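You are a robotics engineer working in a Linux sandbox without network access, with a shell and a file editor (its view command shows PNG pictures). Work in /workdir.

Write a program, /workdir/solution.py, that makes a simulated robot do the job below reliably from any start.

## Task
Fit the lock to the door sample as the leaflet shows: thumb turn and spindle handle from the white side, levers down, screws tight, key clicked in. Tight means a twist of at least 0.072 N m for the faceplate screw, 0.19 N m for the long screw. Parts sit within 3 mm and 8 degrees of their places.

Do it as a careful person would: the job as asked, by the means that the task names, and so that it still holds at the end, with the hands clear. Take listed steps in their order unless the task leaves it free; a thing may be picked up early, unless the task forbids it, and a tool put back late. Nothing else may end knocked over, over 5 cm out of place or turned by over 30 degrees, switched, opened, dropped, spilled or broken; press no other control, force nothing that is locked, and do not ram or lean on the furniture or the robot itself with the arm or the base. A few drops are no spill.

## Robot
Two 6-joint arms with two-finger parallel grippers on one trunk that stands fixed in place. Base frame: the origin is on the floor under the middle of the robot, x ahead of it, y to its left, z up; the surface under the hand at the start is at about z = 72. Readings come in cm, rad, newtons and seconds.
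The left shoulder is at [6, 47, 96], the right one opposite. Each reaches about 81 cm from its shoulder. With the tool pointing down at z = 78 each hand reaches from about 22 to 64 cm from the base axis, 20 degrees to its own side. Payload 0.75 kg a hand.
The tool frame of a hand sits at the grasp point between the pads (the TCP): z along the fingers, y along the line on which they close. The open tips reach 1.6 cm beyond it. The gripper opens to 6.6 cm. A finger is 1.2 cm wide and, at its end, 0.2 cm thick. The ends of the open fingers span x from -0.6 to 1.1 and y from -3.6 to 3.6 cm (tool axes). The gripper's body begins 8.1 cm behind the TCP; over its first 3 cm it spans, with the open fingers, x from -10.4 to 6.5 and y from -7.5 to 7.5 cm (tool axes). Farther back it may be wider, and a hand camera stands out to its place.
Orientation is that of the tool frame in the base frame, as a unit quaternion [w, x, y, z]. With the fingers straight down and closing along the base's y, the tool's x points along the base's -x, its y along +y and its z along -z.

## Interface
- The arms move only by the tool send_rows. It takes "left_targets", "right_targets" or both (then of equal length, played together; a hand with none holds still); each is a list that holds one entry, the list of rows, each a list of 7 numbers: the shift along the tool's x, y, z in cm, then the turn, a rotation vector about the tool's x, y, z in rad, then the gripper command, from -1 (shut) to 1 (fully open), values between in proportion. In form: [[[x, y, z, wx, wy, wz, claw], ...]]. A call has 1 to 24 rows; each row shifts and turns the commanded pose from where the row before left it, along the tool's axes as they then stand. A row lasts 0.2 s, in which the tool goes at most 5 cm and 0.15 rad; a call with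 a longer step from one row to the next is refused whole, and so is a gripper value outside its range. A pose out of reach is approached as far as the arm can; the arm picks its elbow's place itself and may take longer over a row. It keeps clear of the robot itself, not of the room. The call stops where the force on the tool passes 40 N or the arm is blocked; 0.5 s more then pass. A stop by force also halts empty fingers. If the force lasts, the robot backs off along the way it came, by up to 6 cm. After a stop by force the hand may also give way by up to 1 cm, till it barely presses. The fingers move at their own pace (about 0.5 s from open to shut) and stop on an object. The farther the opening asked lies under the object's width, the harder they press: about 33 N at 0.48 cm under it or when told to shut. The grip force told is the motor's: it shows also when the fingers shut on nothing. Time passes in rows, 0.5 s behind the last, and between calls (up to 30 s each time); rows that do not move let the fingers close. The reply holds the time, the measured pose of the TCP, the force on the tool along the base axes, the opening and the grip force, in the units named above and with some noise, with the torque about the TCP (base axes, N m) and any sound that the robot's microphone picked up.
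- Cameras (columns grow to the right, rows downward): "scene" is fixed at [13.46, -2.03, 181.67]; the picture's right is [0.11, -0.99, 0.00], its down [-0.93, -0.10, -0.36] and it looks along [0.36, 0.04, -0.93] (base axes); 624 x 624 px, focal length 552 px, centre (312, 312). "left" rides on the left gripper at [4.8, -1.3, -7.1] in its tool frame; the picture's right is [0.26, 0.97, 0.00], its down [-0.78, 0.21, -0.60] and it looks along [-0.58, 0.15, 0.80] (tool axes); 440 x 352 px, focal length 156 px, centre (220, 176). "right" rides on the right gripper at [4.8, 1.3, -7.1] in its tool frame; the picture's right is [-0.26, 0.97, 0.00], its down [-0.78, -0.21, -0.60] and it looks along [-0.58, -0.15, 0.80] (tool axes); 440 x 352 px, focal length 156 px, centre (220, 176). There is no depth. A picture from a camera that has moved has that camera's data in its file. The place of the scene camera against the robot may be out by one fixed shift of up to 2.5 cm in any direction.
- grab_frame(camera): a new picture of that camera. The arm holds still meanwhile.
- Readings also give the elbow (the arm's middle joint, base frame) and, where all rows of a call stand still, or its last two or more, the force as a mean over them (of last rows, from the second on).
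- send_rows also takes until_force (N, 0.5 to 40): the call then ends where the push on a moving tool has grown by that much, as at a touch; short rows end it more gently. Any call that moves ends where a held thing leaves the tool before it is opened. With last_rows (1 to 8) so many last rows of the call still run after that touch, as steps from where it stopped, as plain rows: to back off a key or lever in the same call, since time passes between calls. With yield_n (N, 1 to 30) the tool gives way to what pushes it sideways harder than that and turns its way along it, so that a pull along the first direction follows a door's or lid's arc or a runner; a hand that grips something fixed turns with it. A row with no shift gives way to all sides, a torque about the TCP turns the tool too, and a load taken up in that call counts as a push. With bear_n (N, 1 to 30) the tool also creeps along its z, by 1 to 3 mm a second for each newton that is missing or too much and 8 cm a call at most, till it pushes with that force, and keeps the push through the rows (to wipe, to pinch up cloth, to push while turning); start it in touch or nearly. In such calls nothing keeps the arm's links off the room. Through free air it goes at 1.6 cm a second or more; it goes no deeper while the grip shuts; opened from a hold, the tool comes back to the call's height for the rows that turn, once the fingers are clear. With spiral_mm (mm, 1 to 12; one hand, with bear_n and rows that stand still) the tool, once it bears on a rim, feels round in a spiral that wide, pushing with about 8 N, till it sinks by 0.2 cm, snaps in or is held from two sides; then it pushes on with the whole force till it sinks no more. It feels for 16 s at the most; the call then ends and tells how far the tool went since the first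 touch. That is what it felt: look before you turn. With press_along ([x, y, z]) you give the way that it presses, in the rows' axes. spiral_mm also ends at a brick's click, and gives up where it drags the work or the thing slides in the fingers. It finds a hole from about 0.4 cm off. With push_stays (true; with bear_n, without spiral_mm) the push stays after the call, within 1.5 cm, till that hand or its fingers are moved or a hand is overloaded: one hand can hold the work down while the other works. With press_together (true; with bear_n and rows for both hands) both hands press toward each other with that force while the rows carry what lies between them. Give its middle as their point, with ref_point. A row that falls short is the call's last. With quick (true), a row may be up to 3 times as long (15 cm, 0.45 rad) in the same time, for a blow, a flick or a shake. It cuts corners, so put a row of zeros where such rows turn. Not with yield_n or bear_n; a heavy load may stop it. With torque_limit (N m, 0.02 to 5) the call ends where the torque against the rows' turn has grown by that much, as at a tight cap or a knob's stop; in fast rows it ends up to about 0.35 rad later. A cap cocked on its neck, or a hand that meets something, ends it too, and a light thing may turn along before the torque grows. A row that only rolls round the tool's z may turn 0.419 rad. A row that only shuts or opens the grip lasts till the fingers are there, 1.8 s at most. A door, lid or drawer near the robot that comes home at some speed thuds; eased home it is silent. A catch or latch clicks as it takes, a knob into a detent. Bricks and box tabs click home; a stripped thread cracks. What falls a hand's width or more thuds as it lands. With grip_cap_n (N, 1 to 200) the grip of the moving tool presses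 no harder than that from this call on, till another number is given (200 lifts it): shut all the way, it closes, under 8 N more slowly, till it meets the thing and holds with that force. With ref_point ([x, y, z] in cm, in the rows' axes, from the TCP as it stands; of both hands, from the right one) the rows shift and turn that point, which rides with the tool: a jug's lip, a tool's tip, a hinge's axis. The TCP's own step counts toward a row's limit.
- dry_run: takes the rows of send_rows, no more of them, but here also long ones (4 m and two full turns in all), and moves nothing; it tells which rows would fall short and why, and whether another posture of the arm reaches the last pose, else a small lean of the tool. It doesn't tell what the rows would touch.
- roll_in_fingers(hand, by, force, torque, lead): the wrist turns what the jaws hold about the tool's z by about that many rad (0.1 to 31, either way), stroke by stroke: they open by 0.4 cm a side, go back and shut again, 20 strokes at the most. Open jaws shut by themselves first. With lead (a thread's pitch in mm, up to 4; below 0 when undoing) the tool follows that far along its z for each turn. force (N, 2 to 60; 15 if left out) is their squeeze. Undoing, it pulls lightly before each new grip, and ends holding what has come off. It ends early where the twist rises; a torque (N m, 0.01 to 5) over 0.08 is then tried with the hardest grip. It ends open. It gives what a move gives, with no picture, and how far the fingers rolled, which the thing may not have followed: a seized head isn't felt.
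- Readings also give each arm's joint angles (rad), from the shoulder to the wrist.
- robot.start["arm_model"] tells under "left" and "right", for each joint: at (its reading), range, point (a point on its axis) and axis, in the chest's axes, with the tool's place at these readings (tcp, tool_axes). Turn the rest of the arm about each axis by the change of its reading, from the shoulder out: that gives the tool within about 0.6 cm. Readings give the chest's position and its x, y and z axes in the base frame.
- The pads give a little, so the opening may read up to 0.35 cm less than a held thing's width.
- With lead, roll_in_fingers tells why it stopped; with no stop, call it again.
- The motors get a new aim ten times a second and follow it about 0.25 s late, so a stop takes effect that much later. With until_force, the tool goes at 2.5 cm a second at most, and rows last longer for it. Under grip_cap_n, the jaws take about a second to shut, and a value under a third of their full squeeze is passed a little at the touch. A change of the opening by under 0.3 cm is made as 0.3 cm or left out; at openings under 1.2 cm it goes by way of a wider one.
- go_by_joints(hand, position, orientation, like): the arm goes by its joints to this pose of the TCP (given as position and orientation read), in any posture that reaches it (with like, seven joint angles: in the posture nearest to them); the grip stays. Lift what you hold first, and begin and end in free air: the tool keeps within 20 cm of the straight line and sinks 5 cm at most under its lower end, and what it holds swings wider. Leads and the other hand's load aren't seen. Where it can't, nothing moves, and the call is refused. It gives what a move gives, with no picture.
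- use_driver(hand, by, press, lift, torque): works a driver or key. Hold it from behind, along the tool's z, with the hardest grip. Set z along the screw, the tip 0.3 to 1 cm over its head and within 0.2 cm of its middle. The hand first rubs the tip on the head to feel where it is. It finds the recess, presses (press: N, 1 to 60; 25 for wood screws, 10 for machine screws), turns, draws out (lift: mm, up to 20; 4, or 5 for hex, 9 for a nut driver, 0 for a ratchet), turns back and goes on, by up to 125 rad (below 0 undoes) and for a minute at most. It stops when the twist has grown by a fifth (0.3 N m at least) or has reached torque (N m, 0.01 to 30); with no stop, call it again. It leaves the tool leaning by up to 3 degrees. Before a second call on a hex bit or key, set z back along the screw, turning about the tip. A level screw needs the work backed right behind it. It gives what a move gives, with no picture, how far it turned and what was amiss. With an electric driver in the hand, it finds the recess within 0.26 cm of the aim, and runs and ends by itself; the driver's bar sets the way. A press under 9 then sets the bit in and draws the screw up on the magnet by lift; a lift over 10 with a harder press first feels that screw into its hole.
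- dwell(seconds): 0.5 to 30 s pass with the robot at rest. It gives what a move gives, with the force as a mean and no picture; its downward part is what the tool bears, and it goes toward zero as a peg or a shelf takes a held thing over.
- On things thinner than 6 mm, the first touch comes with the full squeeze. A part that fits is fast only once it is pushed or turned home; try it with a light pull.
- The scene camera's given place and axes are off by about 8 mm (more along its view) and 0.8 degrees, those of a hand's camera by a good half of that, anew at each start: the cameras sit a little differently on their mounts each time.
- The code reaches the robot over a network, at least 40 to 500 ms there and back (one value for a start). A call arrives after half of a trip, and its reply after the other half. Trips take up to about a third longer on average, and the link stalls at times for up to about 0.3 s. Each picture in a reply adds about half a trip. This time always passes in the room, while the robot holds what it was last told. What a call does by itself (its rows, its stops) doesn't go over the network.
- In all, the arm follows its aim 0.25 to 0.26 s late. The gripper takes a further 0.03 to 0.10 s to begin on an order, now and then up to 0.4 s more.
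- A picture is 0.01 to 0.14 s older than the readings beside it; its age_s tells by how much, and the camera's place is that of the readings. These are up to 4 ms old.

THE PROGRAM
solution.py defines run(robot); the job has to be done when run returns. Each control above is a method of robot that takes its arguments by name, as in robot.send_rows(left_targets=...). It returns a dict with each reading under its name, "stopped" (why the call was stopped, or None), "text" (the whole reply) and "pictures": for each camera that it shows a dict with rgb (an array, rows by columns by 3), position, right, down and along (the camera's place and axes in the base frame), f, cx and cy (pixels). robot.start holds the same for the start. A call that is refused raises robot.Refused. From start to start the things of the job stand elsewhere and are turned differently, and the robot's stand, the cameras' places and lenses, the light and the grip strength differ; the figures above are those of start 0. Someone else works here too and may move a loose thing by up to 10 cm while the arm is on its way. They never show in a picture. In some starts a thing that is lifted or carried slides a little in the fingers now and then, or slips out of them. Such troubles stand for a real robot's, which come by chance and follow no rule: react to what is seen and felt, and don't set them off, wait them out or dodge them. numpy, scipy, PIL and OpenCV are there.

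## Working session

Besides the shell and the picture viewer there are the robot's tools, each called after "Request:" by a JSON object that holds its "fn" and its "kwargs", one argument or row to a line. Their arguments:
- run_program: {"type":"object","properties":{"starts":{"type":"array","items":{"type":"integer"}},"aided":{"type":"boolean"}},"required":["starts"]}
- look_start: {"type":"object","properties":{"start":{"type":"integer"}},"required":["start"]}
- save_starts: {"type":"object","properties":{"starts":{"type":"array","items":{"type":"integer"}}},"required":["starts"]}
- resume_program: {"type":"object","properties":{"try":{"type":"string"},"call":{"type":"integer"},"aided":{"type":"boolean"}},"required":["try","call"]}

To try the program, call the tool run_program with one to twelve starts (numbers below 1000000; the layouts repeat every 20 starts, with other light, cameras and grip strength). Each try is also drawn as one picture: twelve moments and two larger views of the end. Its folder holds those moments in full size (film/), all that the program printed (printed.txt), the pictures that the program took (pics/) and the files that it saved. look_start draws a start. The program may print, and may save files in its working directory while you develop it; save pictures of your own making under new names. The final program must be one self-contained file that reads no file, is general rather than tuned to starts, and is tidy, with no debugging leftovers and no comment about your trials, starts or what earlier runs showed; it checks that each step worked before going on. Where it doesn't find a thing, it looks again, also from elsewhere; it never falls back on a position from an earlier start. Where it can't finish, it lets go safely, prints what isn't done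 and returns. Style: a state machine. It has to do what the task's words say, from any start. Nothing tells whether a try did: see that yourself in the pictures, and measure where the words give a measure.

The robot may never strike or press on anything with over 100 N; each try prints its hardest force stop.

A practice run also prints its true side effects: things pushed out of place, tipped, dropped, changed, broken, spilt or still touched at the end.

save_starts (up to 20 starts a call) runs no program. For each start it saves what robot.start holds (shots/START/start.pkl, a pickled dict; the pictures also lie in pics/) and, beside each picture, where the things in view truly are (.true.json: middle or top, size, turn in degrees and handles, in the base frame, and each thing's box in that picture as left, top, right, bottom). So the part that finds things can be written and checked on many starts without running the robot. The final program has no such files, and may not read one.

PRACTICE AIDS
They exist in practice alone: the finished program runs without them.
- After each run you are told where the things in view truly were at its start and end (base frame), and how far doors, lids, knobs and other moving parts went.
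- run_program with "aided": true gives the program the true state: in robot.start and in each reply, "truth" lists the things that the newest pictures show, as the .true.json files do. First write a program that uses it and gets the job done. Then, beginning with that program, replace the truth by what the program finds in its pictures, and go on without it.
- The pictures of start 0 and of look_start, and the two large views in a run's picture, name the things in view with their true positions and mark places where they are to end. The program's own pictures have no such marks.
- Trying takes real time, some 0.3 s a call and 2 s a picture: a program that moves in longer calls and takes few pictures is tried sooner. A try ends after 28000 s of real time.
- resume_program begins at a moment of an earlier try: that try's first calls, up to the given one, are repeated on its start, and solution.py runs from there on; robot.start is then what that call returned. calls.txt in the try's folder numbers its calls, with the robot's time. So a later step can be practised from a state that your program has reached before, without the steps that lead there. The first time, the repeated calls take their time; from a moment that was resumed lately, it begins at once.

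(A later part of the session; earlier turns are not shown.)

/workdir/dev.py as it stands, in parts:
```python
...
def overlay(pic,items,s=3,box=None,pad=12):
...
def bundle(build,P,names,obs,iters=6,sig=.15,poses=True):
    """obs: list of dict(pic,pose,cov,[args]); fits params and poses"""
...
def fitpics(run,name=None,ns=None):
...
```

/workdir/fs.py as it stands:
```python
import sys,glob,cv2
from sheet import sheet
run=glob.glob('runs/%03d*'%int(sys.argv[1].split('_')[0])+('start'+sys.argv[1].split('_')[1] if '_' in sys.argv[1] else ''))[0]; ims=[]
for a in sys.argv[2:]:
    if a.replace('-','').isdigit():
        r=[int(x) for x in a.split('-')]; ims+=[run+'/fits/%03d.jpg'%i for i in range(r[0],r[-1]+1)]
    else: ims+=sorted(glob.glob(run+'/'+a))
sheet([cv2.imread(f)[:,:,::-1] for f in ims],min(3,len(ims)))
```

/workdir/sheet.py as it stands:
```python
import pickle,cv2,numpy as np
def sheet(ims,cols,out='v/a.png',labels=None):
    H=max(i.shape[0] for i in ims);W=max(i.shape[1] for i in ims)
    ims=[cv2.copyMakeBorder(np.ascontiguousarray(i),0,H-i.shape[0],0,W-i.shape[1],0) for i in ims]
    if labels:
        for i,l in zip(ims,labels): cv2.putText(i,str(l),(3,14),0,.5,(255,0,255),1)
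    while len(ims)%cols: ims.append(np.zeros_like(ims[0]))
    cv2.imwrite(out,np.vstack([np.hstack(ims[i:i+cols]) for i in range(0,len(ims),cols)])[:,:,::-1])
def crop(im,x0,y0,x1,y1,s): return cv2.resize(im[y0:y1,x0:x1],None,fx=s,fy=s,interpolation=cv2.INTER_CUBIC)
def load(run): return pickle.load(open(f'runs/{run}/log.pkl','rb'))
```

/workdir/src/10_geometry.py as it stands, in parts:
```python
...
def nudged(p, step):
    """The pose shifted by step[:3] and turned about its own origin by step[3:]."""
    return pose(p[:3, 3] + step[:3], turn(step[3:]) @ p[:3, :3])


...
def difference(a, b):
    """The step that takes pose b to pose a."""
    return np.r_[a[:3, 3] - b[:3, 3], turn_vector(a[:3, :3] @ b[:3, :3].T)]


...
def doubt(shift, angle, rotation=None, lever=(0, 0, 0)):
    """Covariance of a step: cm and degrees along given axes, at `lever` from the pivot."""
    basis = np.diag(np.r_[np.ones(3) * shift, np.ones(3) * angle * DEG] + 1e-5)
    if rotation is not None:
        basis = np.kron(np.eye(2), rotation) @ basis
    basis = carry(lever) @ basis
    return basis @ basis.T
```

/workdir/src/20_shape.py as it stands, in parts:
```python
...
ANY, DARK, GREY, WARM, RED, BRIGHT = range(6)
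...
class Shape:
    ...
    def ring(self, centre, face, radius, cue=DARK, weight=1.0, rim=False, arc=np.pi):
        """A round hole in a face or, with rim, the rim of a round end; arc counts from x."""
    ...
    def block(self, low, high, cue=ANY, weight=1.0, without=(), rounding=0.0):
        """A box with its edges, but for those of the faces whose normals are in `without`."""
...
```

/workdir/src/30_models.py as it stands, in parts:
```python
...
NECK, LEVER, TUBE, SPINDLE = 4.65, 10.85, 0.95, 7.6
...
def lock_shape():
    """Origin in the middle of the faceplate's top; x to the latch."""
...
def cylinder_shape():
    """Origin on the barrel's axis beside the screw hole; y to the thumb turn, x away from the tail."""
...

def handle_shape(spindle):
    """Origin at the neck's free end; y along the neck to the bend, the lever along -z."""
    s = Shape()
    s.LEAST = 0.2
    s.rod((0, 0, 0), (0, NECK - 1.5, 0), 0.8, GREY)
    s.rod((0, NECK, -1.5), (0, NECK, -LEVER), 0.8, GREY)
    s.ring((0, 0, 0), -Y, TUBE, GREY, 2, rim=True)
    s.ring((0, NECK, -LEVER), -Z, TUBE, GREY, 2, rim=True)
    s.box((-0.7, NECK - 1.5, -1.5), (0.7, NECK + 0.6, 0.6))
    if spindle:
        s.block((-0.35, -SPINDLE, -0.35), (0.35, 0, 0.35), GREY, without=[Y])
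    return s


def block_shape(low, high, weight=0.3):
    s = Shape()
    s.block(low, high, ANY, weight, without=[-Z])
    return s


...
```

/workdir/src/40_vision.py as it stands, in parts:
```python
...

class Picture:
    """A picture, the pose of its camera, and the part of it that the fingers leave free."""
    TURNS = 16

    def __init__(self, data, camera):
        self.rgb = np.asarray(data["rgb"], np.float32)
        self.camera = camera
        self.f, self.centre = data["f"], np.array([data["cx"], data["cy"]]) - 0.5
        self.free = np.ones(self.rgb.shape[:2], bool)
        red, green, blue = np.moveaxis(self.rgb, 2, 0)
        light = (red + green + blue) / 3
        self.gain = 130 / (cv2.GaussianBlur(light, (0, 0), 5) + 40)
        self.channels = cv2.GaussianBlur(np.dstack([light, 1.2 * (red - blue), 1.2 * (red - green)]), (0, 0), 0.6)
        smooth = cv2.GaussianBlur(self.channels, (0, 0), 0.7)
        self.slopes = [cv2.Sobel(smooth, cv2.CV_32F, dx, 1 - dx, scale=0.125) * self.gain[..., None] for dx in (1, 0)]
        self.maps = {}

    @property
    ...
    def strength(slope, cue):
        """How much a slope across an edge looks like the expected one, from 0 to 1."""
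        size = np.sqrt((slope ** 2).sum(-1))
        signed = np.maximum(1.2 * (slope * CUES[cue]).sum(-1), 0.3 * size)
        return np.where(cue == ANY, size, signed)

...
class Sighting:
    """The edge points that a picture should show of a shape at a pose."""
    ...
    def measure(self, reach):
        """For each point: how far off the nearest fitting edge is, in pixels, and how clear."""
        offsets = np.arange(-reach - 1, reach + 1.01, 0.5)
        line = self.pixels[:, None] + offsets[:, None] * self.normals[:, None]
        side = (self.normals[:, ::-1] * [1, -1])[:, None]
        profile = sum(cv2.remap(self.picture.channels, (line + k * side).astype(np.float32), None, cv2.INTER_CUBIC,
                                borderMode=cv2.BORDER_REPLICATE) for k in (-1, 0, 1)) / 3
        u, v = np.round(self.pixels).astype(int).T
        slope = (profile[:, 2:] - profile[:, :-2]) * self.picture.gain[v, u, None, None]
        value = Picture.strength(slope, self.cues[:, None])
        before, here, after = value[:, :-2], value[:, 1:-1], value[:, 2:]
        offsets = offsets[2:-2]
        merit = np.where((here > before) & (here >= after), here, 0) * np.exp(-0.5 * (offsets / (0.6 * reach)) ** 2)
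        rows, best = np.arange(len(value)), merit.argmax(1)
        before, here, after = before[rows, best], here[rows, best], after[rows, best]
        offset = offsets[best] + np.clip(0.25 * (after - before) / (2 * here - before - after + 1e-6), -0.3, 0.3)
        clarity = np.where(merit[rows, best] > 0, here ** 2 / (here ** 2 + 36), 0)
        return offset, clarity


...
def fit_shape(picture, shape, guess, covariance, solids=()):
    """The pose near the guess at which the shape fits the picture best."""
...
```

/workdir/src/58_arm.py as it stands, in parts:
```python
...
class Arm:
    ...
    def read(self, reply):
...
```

Request:
{"fn": "resume_program", "kwargs": {
  "try": "044_start13",
  "call": 87,
  "aided": true
}}

```text
start 13: the program ran to its end; ended at 285 s after 60 calls; force stops 0; side effects: wj lock holder is still touched; wj inner is still touched; picture: runs/051_start13/film.png
truly, at the start (base frame, cm): mortise lock middle [55.0, 16.9, 77.5], turned -77.0 degrees; lock cylinder middle [58.9, 38.3, 74.5], turned 167.0 degrees; spindle handle middle [39.2, 31.4, 72.9], turned -8.0 degrees; socket handle middle [52.8, -22.2, 72.9], turned -16.0 degrees; door key middle [70.2, -19.8, 74.4], turned -86.0 degrees; faceplate screw middle [48.0, -34.1, 76.8], turned -104.0 degrees; faceplate screw middle [47.0, -38.0, 76.8], turned -104.0 degrees; long screw middle [46.1, -41.9, 75.4], turned -104.0 degrees; door sample middle [57.0, -5.0, 81.2], turned -90.0 degrees; screw stand middle [47.0, -38.0, 74.2], turned -104.0 degrees; electric cross screwdriver middle [64.8, -35.8, 87.9], turned -71.0 degrees; lock holder middle [55.0, 16.9, 74.0], turned -77.0 degrees
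truly, at the end (base frame, cm): mortise lock middle [53.0, -4.7, 87.7], turned -89.0 degrees; lock cylinder middle [58.9, 38.3, 74.5], turned 167.0 degrees; spindle handle middle [58.1, 3.5, 80.7], turned -43.0 degrees; socket handle middle [52.8, -22.2, 72.9], turned -16.0 degrees; door key middle [70.2, -19.8, 74.4], turned -86.0 degrees; faceplate screw middle [48.0, -34.1, 76.8], turned -104.0 degrees; faceplate screw middle [47.0, -38.0, 76.8], turned -104.0 degrees; long screw middle [46.1, -41.9, 75.4], turned -104.0 degrees; lock holder middle [57.0, 13.6, 74.0], turned -43.0 degrees; door sample middle [53.0, -4.6, 81.2], turned -89.0 degrees; cylinder rest middle [58.6, 37.2, 73.0], turned -126.0 degrees; leaflet middle [85.8, 27.4, 85.3], turned -95.0 degrees; key rest middle [70.2, -20.0, 73.0], turned -86.0 degrees; electric cross screwdriver middle [64.8, -35.8, 87.9], turned -71.0 degrees; way bar (green end pushed in: it drives in; red: o middle [64.4, -36.0, 82.8], slid to 0.5 (shut -0.5, open 0.5)
truly, parts that move: way bar (green end pushed in: it drives in; red: o slides from -5 (shut) to 5 (open) mm: 5 at the start, 5 to 5 on the way, 5 at the end
  fit0 c89 l spindle handle 0.42/244 [-0.04 -0.03 0.09 | -0.1 0.2 0.2] chi 1.1
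  fit1 c92 l spindle handle 0.56/247 [0.01 -0.06 -0.03 | -0.1 -0.0 -0.0] chi 0.7
  fit2 c94 l spindle handle 0.49/255 [0.04 0.00 -0.03 | 0.0 -0.1 0.1] chi 1.1
 took l spindle handle w1.82 -143/90u q[ 0.3  0.5  2.2 -0.1  0.5  0.2]
  fit3 c99 l spindle handle 0.56/248 [-0.02 -0.10 -0.27 | 4.2 -0.5 0.9] chi 2.0
  fit4 c102 l spindle handle 0.51/215 [-0.23 0.31 -0.07 | -2.8 -5.0 -13.4] chi 2.7 SHIFT(0.44)
  fit5 c106 r spindle handle 0.32/87 [0.11 -0.06 0.20 | 1.9 1.3 2.3] chi 3.4
  fit6 c108 r spindle handle 0.29/112 [0.05 -0.02 -0.01 | 0.5 0.3 0.4] chi 1.7
 took r spindle handle w1.58 49/-19d q[ 1.1  0.7  1.6  0.3 -1.1 -0.3]
  fit7 c114 r spindle handle 0.53/105 [-0.18 0.35 -0.08 | 0.8 1.1 -0.1] chi 2.0
  fit8 c119 r spindle handle 0.67/96 [-0.90 -1.40 0.66 | 9.6 -6.1 2.1] chi 2.4 SHIFT(0.46)
  fit9 c123 l spindle handle 0.34/112 [0.89 0.73 0.96 | -6.1 3.3 -1.6] chi 4.6
  fit10 c125 l spindle handle 0.34/131 [0.01 -0.03 0.01 | -0.2 -0.0 -0.3] chi 0.6
 took l spindle handle w1.50 -79/-7d q[ 0.6  0.5  2.  -0.9 -1.2  1.3]
  fit11 c130 l spindle handle 0.35/117 [0.62 -0.34 -0.14 | 3.1 4.2 5.5] chi 2.6
  fit12 c134 l spindle handle 0.41/137 [-0.08 -0.33 -0.81 | 10.7 8.7 -5.0] chi 2.1 SHIFT(0.34)
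  fit13 c137 l door sample 0.85/312 [-0.03 -0.13 0.15 | 0.1 0.1 -0.1] chi 1.9
  fit14 c137 l spindle handle 0.43/146 [-0.07 -0.18 -0.39 | 5.9 4.1 -5.7] chi 2.9 SHIFT(0.19)
  fit15 c138 r door sample 0.83/249 [0.05 -0.42 -0.07 | -0.3 -0.0 -0.0] chi 3.5
  fit16 c138 r spindle handle 0.18/151 [0.02 -0.01 0.03 | 0.2 0.2 -0.1] chi 0.3 UNSEEN
 enter [-0.11 -0.18 -0.26] [0.02 0.03 0.62] -39/-19d
 slide 6.3@0 6.2@0 6.2@1 6.2@3 6.2@4 6.2@5 [ 0.63 -0.15 -6.21]
Traceback (most recent call last):
  File "solution.py", line 1787, in run
  File "solution.py", line 1868, in develop
  File "solution.py", line 1686, in fit_spindle
  File "solution.py", line 1864, in _s2
  File "solution.py", line 1650, in slide
  File "solution.py", line 1836, in g
  File "solution.py", line 1638, in stir
  File "solution.py", line 1142, in track
<run_path>.Trouble: the left arm cannot reach that far
cpu 12
```

View /workdir/runs/051_start13/film.png

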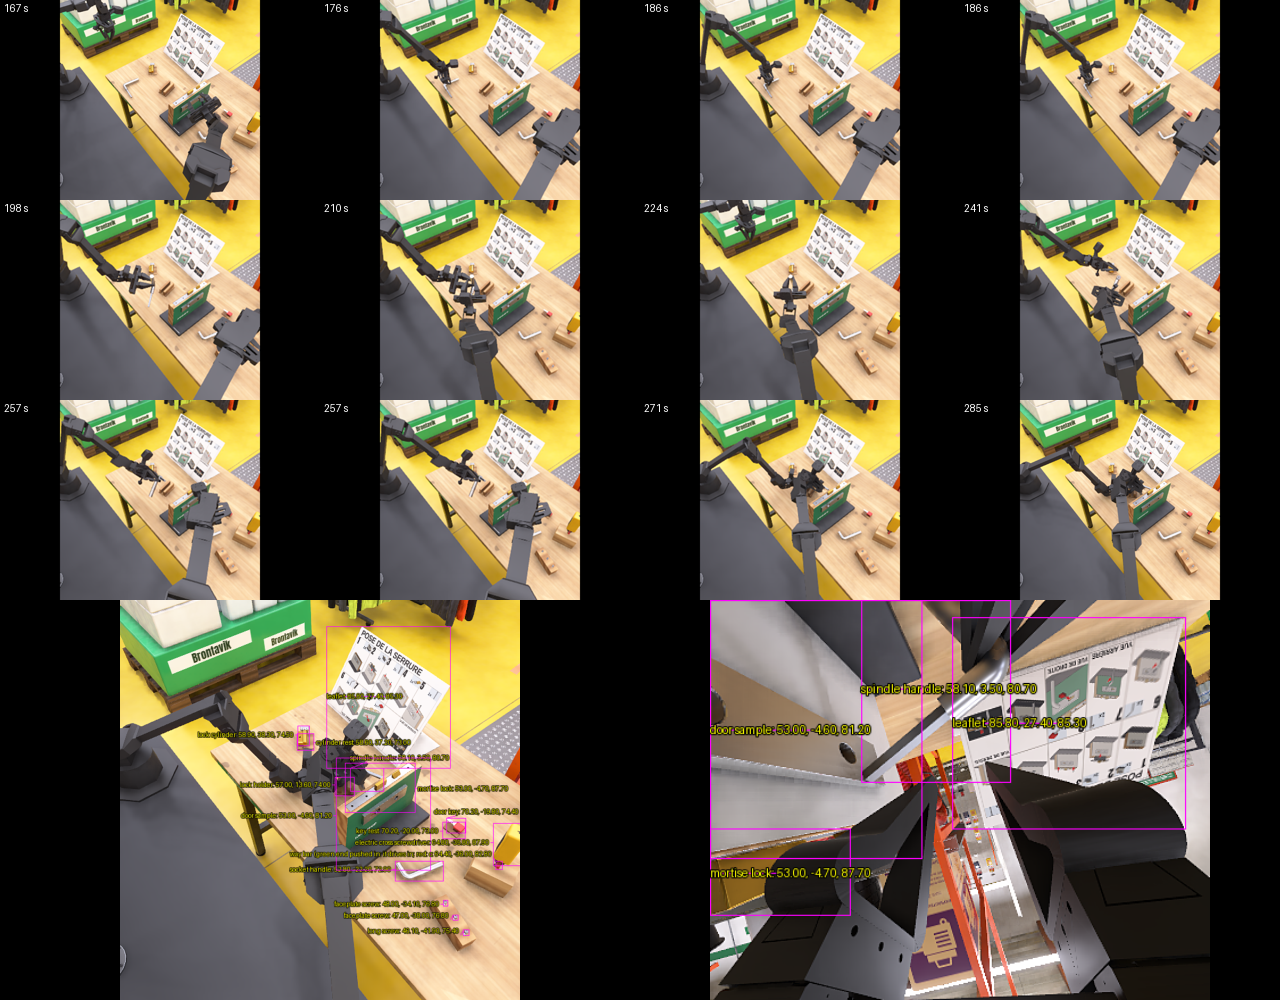

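```bash
cd /workdir && python3 fs.py 51 3-14 16
```

```text
(no output)
```

View /workdir/v/a.png

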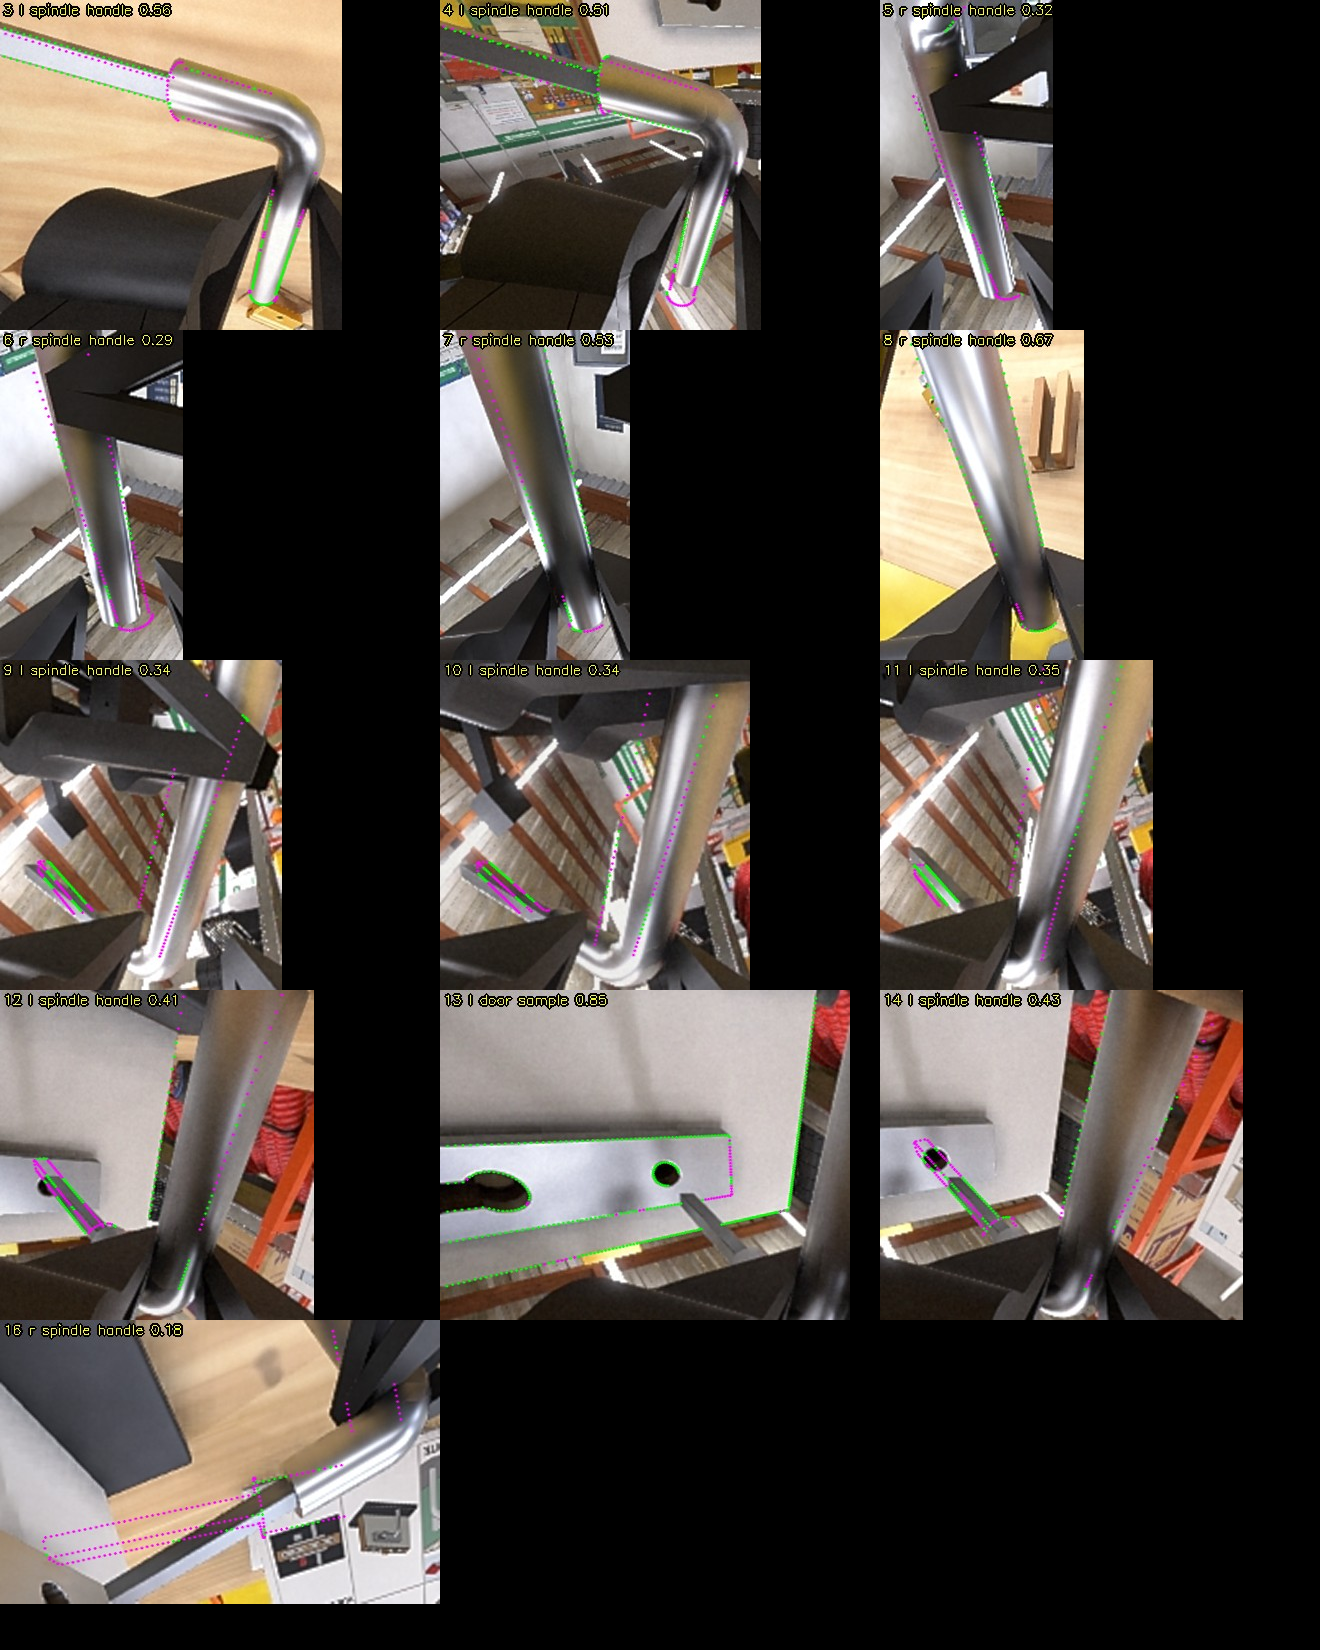

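```bash
cd /workdir && cat sheet.py && python3 - <<'E'
from dev import *
F=fitpics(51)
sheet([cv2.resize(F[i]['pic'].rgb.astype(np.uint8),None,fx=1.8,fy=1.8,interpolation=cv2.INTER_CUBIC) for i in (0,3,8,16)],2)
E
```

```text
import pickle,cv2,numpy as np
def sheet(ims,cols,out='v/a.png',labels=None):
    H=max(i.shape[0] for i in ims);W=max(i.shape[1] for i in ims)
    ims=[cv2.copyMakeBorder(np.ascontiguousarray(i),0,H-i.shape[0],0,W-i.shape[1],0) for i in ims]
    if labels:
        for i,l in zip(ims,labels): cv2.putText(i,str(l),(3,14),0,.5,(255,0,255),1)
    while len(ims)%cols: ims.append(np.zeros_like(ims[0]))
    cv2.imwrite(out,np.vstack([np.hstack(ims[i:i+cols]) for i in range(0,len(ims),cols)])[:,:,::-1])
def crop(im,x0,y0,x1,y1,s): return cv2.resize(im[y0:y1,x0:x1],None,fx=s,fy=s,interpolation=cv2.INTER_CUBIC)
def load(run): return pickle.load(open(f'runs/{run}/log.pkl','rb'))
```

View /workdir/v/a.png

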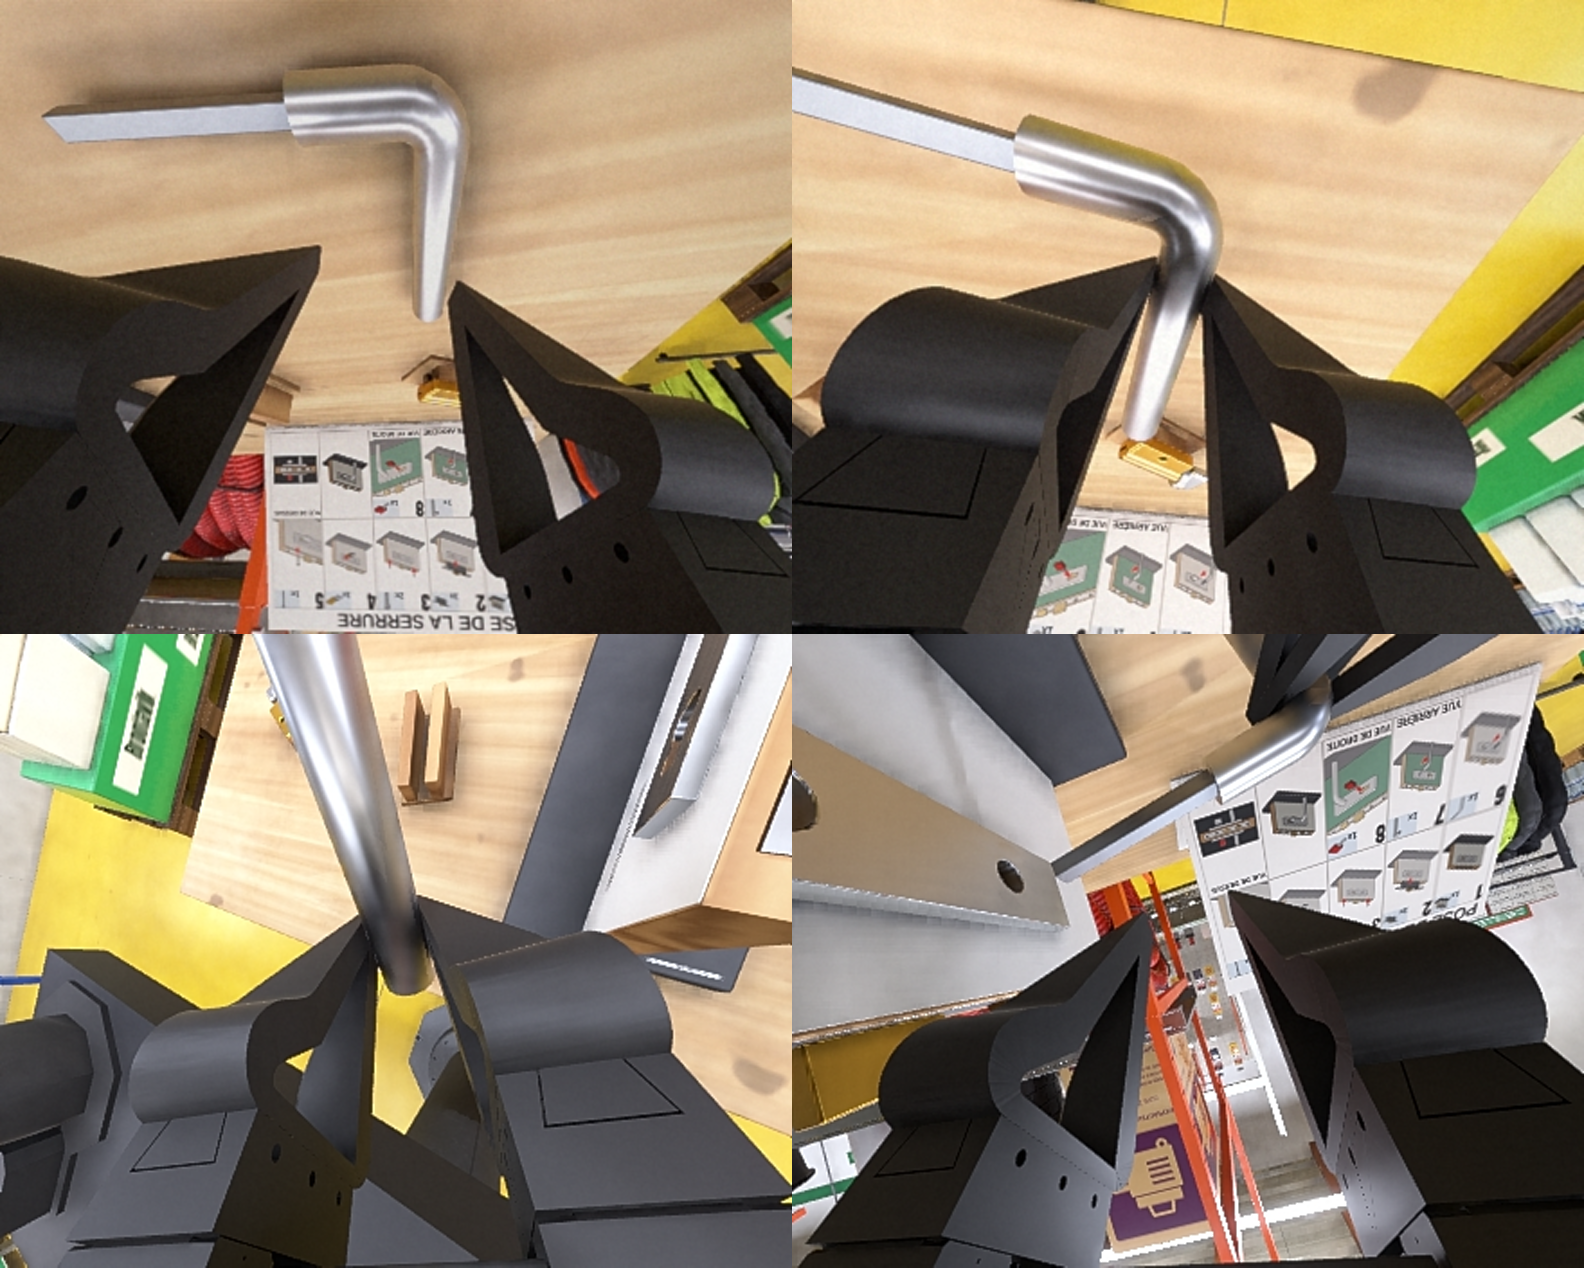

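```bash
cd /workdir && cat > t_h.py <<'E'
from dev import *
def build(P,spindle=True,cue=ANY):
    s=Shape(); N,L,r,b=P['N'],P['L'],P['r'],P['b']
    s.STEP=10
    def rod(a,b,n):
        a,b=np.array(a,float),np.array(b,float); s.STEP=np.linalg.norm(b-a)/n; s.rod(a,b,r,cue)
    ang=np.linspace(0,np.pi/2,5)
    pts=[(0,N-b+b*np.sin(a),-b+b*np.cos(a)) for a in ang]
    rod((0,0,0),pts[0],15)
    for p,q in zip(pts,pts[1:]): rod(p,q,3)
    rod(pts[-1],(0,N,-L),45)
    s.STEP=.2
    s.ring((0,0,0),-Y,r,cue,2,rim=True); s.ring((0,N,-L),-Z,r,cue,2,rim=True)
    if spindle: s.block((-P['w'],-P['S'],-P['w']),(P['w'],0,P['w']),ANY,without=[Y])
    return s
if __name__=='__main__':
    F=fitpics(51)
    P=dict(N=4.65,L=10.85,r=.95,b=1.5,w=.35,S=7.6)
    obs=[]
    for i in (0,1,2,3,4,7,8):
        f=F[i]; g=f['pose'] if i!=4 else f['guess']
        fit=fit_shape(f['pic'],build(P),g,doubt(.2,3),f['solids'])
        obs.append(dict(pic=f['pic'],pose=fit.pose,cov=doubt(.3,4),guess=g,solids=f['solids'])); print(i,fit.support,difference(fit.pose,g))
    P=bundle(build,P,['N','L','r','b','w'],obs)
    sheet([overlay(o['pic'],[(build(P),o['pose'])],s=520) for o in obs],3)
E
python3 t_h.py
```

```text
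0 0.6268829710899045 [-0.007 -0.012 -0.018 -0.006  0.002 -0.005]
1 0.6934910092649482 [ 0.101 -0.34  -0.737 -0.074 -0.097 -0.01 ]
2 0.6136267153334856 [-0.062  0.031  0.094 -0.013  0.002 -0.005]
3 0.7907549711676448 [-0.146  0.111  0.319 -0.077  0.007 -0.02 ]
4 0.7330808242150996 [-0.143  0.452 -0.128  0.059  0.017 -0.085]
7 0.8543020304654937 [ 0.049 -0.043 -0.073  0.003  0.008 -0.019]
8 0.7146560161089486 [ 0.142  0.524 -0.8   -0.038  0.04  -0.027]
N=4.554(0.043) L=10.893(0.104) r=0.929(0.008) b=1.331(0.032) w=0.360(0.004)
support [0.67 0.69 0.63 0.86 0.79 0.86 0.87]
```

View /workdir/v/a.png

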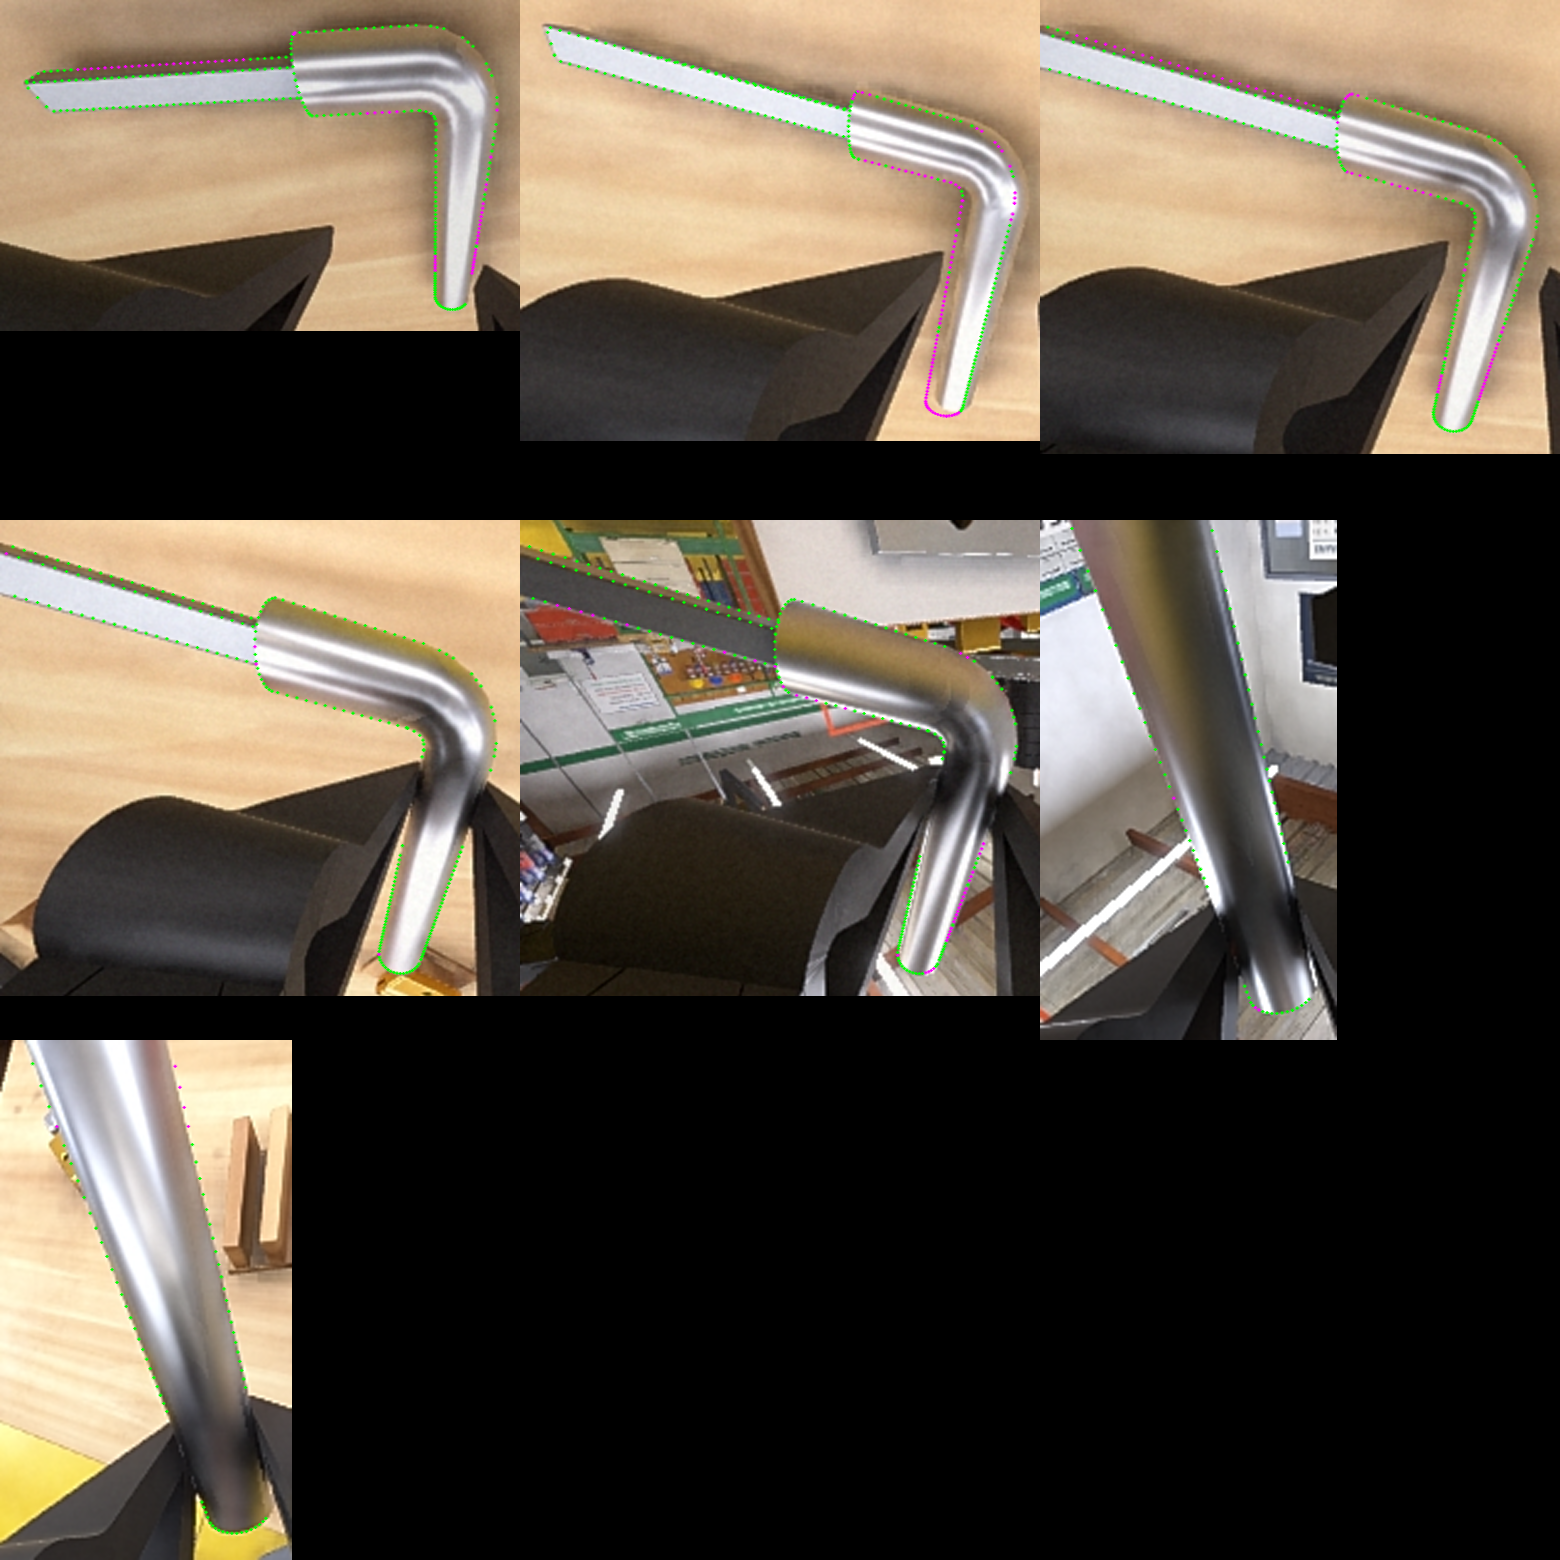

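```bash
cd /workdir && python3 - <<'E'
s=open('src/30_models.py').read()
a=s.index('def handle_shape'); b=s.index('def block_shape')
s=s[:a]+'''def handle_shape(spindle):
    """Origin at the neck's free end; y along the neck to the bend, the lever along -z."""
    s, bend = Shape(), 1.38
    path = [(0, NECK + bend * (np.sin(a) - 1), bend * (np.cos(a) - 1)) for a in np.linspace(0, np.pi / 2, 4)]
    for a, b in zip([(0, 0, 0), *path], [*path, (0, NECK, -LEVER)]):
        s.rod(a, b, TUBE)
    s.ring((0, 0, 0), -Y, TUBE, ANY, 2, rim=True)
    s.ring((0, NECK, -LEVER), -Z, TUBE, ANY, 2, rim=True)
    if spindle:
        s.block((-0.35, -SPINDLE, -0.35), (0.35, 0, 0.35), without=[Y])
    return s


'''+s[b:]
open('src/30_models.py','w').write(s)
E
cat > t_s.py <<'E'
from dev import *
import sys
SH={'spindle handle':handle_shape(True),'cylinder':cylinder_shape(),'lock':lock_shape()}
def cases():
    F=fitpics(51); out=[]
    for i in (0,1,2,3,4,7,8):
        f=F[i]; g={1:F[1]['pose'],4:F[4]['guess']}.get(i,f['pose']); sh=SH[f['name']]
        fit=fit_shape(f['pic'],sh,g,doubt(.05,.7) if i<3 else doubt(.2,3),f['solids']); out.append((f,sh,fit.pose))
    return out
def test(C,sig=(.25,3.5),n=10):
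    rng=np.random.default_rng(1); res=[]
    for f,sh,T in C:
        p=f['pic']; q=Picture(dict(rgb=p.rgb,f=p.f,cx=220,cy=176),p.camera); q.free=p.free; S=Sighting(q,sh,T,f['solids']); ok=[];sup=[];bad=[]
        cov=doubt(sig[0],sig[1],lever=T[:3,3]-S.points.mean(0))
        for k in range(n):
            g=nudged(T,np.linalg.cholesky(cov)@rng.normal(size=6)); fit=fit_shape(q,sh,g,cov,f['solids'])
            e=np.sqrt(np.mean((S.across@difference(fit.pose,T))**2)); ok.append(e<1.0); (sup if e<1 else bad).append(fit.support)
        res.append('%d/%d %.2f(%.2f)'%(sum(ok),n,np.mean(sup or [0]),max(bad or [0])))
    print(' | '.join(res))
if __name__=='__main__':
    if not os.path.exists('v/cases.pkl'): pickle.dump([T for _,_,T in cases()],open('v/cases.pkl','wb'))
    F=fitpics(51); C=[(F[i],SH[F[i]['name']],T) for i,T in zip((0,1,2,3,4,7,8),pickle.load(open('v/cases.pkl','rb')))]
    t=time.time(); test(C); print(time.time()-t)
E
rm -f v/cases.pkl; python3 t_s.py
python3 - <<'E'
s=open('/workdir/src/40_vision.py').read()
s=s.replace("""        self.slopes = [cv2.Sobel(smooth, cv2.CV_32F, dx, 1 - dx, scale=0.125) * self.gain[..., None] for dx in (1, 0)]
""","""        slopes = [cv2.Sobel(smooth, cv2.CV_32F, dx, 1 - dx, scale=0.125) * self.gain[..., None] for dx in (1, 0)]
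        self.slopes = [sharp(slope, cv2.GaussianBlur(slope, (0, 0), 2)) for slope in slopes]
""")
s=s.replace("""class Picture:""",'''def sharp(slope, around):
    """What is left of a slope beyond that around it: much of an outline, little of a gleam or shadow."""
    return 1.4 * (slope - np.clip(around, np.minimum(slope, 0), np.maximum(slope, 0)))


class Picture:''')
s=s.replace("offsets = np.arange(-reach - 1, reach + 1.01, 0.5)","offsets = np.arange(-reach - 3, reach + 3.01, 0.5)")
s=s.replace("value = Picture.strength(slope, self.cues[:, None])","value = Picture.strength(0.75 * sharp(slope[:, 4:-4], (slope[:, :-8] + slope[:, 8:]) / 2), self.cues[:, None])")
s=s.replace("offsets = offsets[2:-2]","offsets = offsets[6:-6]")
open('/workdir/src/40_vision.py','w').write(s)
E
python3 t_s.py
```

```text
10/10 0.64(0.00) | 0/10 0.00(0.71) | 1/10 0.62(0.64) | 9/10 0.80(0.79) | 0/10 0.00(0.77) | 10/10 0.85(0.00) | 0/10 0.00(0.96)
15.856770753860474
10/10 0.64(0.00) | 0/10 0.00(0.69) | 3/10 0.63(0.64) | 10/10 0.78(0.00) | 1/10 0.67(0.76) | 10/10 0.84(0.00) | 0/10 0.00(0.95)
16.590489864349365
```

```bash
cd /workdir && python3 - <<'E'
from t_s import *
F=fitpics(51); C=[(F[i],SH[F[i]['name']],T) for i,T in zip((0,1,2,3,4,7,8),pickle.load(open('v/cases.pkl','rb')))]
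rng=np.random.default_rng(1); ims=[]
for k in (1,2,4,6):
    f,sh,T=C[k]; q=f['pic']; S=Sighting(q,sh,T,f['solids']); cov=doubt(.25,3.5,lever=T[:3,3]-S.points.mean(0))
    for j in range(3):
        g=nudged(T,np.linalg.cholesky(cov)@rng.normal(size=6)); fit=fit_shape(q,sh,g,cov,f['solids']); d=difference(fit.pose,T)
        print(k,round(fit.support,2),d[:3].round(2),np.degrees(d[3:]).round(1)); ims.append(overlay(q,[(sh,fit.pose)],s=440))
sheet(ims[:9],3)
E
```

```text
1 0.69 [ 0.14 -0.35 -0.77] [-4.5 -5.7 -0.6]
1 0.68 [ 0.14 -0.35 -0.77] [-4.4 -5.7 -0.6]
1 0.68 [ 0.14 -0.36 -0.77] [-4.4 -5.7 -0.6]
2 0.6 [ 0.12 -0.3  -0.51] [-4.7 -4.7 -0.9]
2 0.61 [ 0.17 -0.37 -0.66] [-5.2 -8.2 -0.5]
2 0.59 [ 0.22 -0.4  -0.92] [ 0.7 -4.4  0.4]
4 0.69 [-0.09  0.11 -0.03] [-1.5 -2.1 -5.8]
4 0.69 [-0.08  0.11 -0.03] [-1.4 -2.  -5.8]
4 0.76 [-0.13  0.69 -0.03] [3.4 0.6 0.6]
6 0.95 [0.81 0.54 0.03] [-2.2  3.8  3.1]
6 0.93 [0.39 0.7  0.08] [-4.9  2.1 -0.6]
6 0.93 [ 0.53  0.53 -0.04] [-2.8  2.7  1.5]
```

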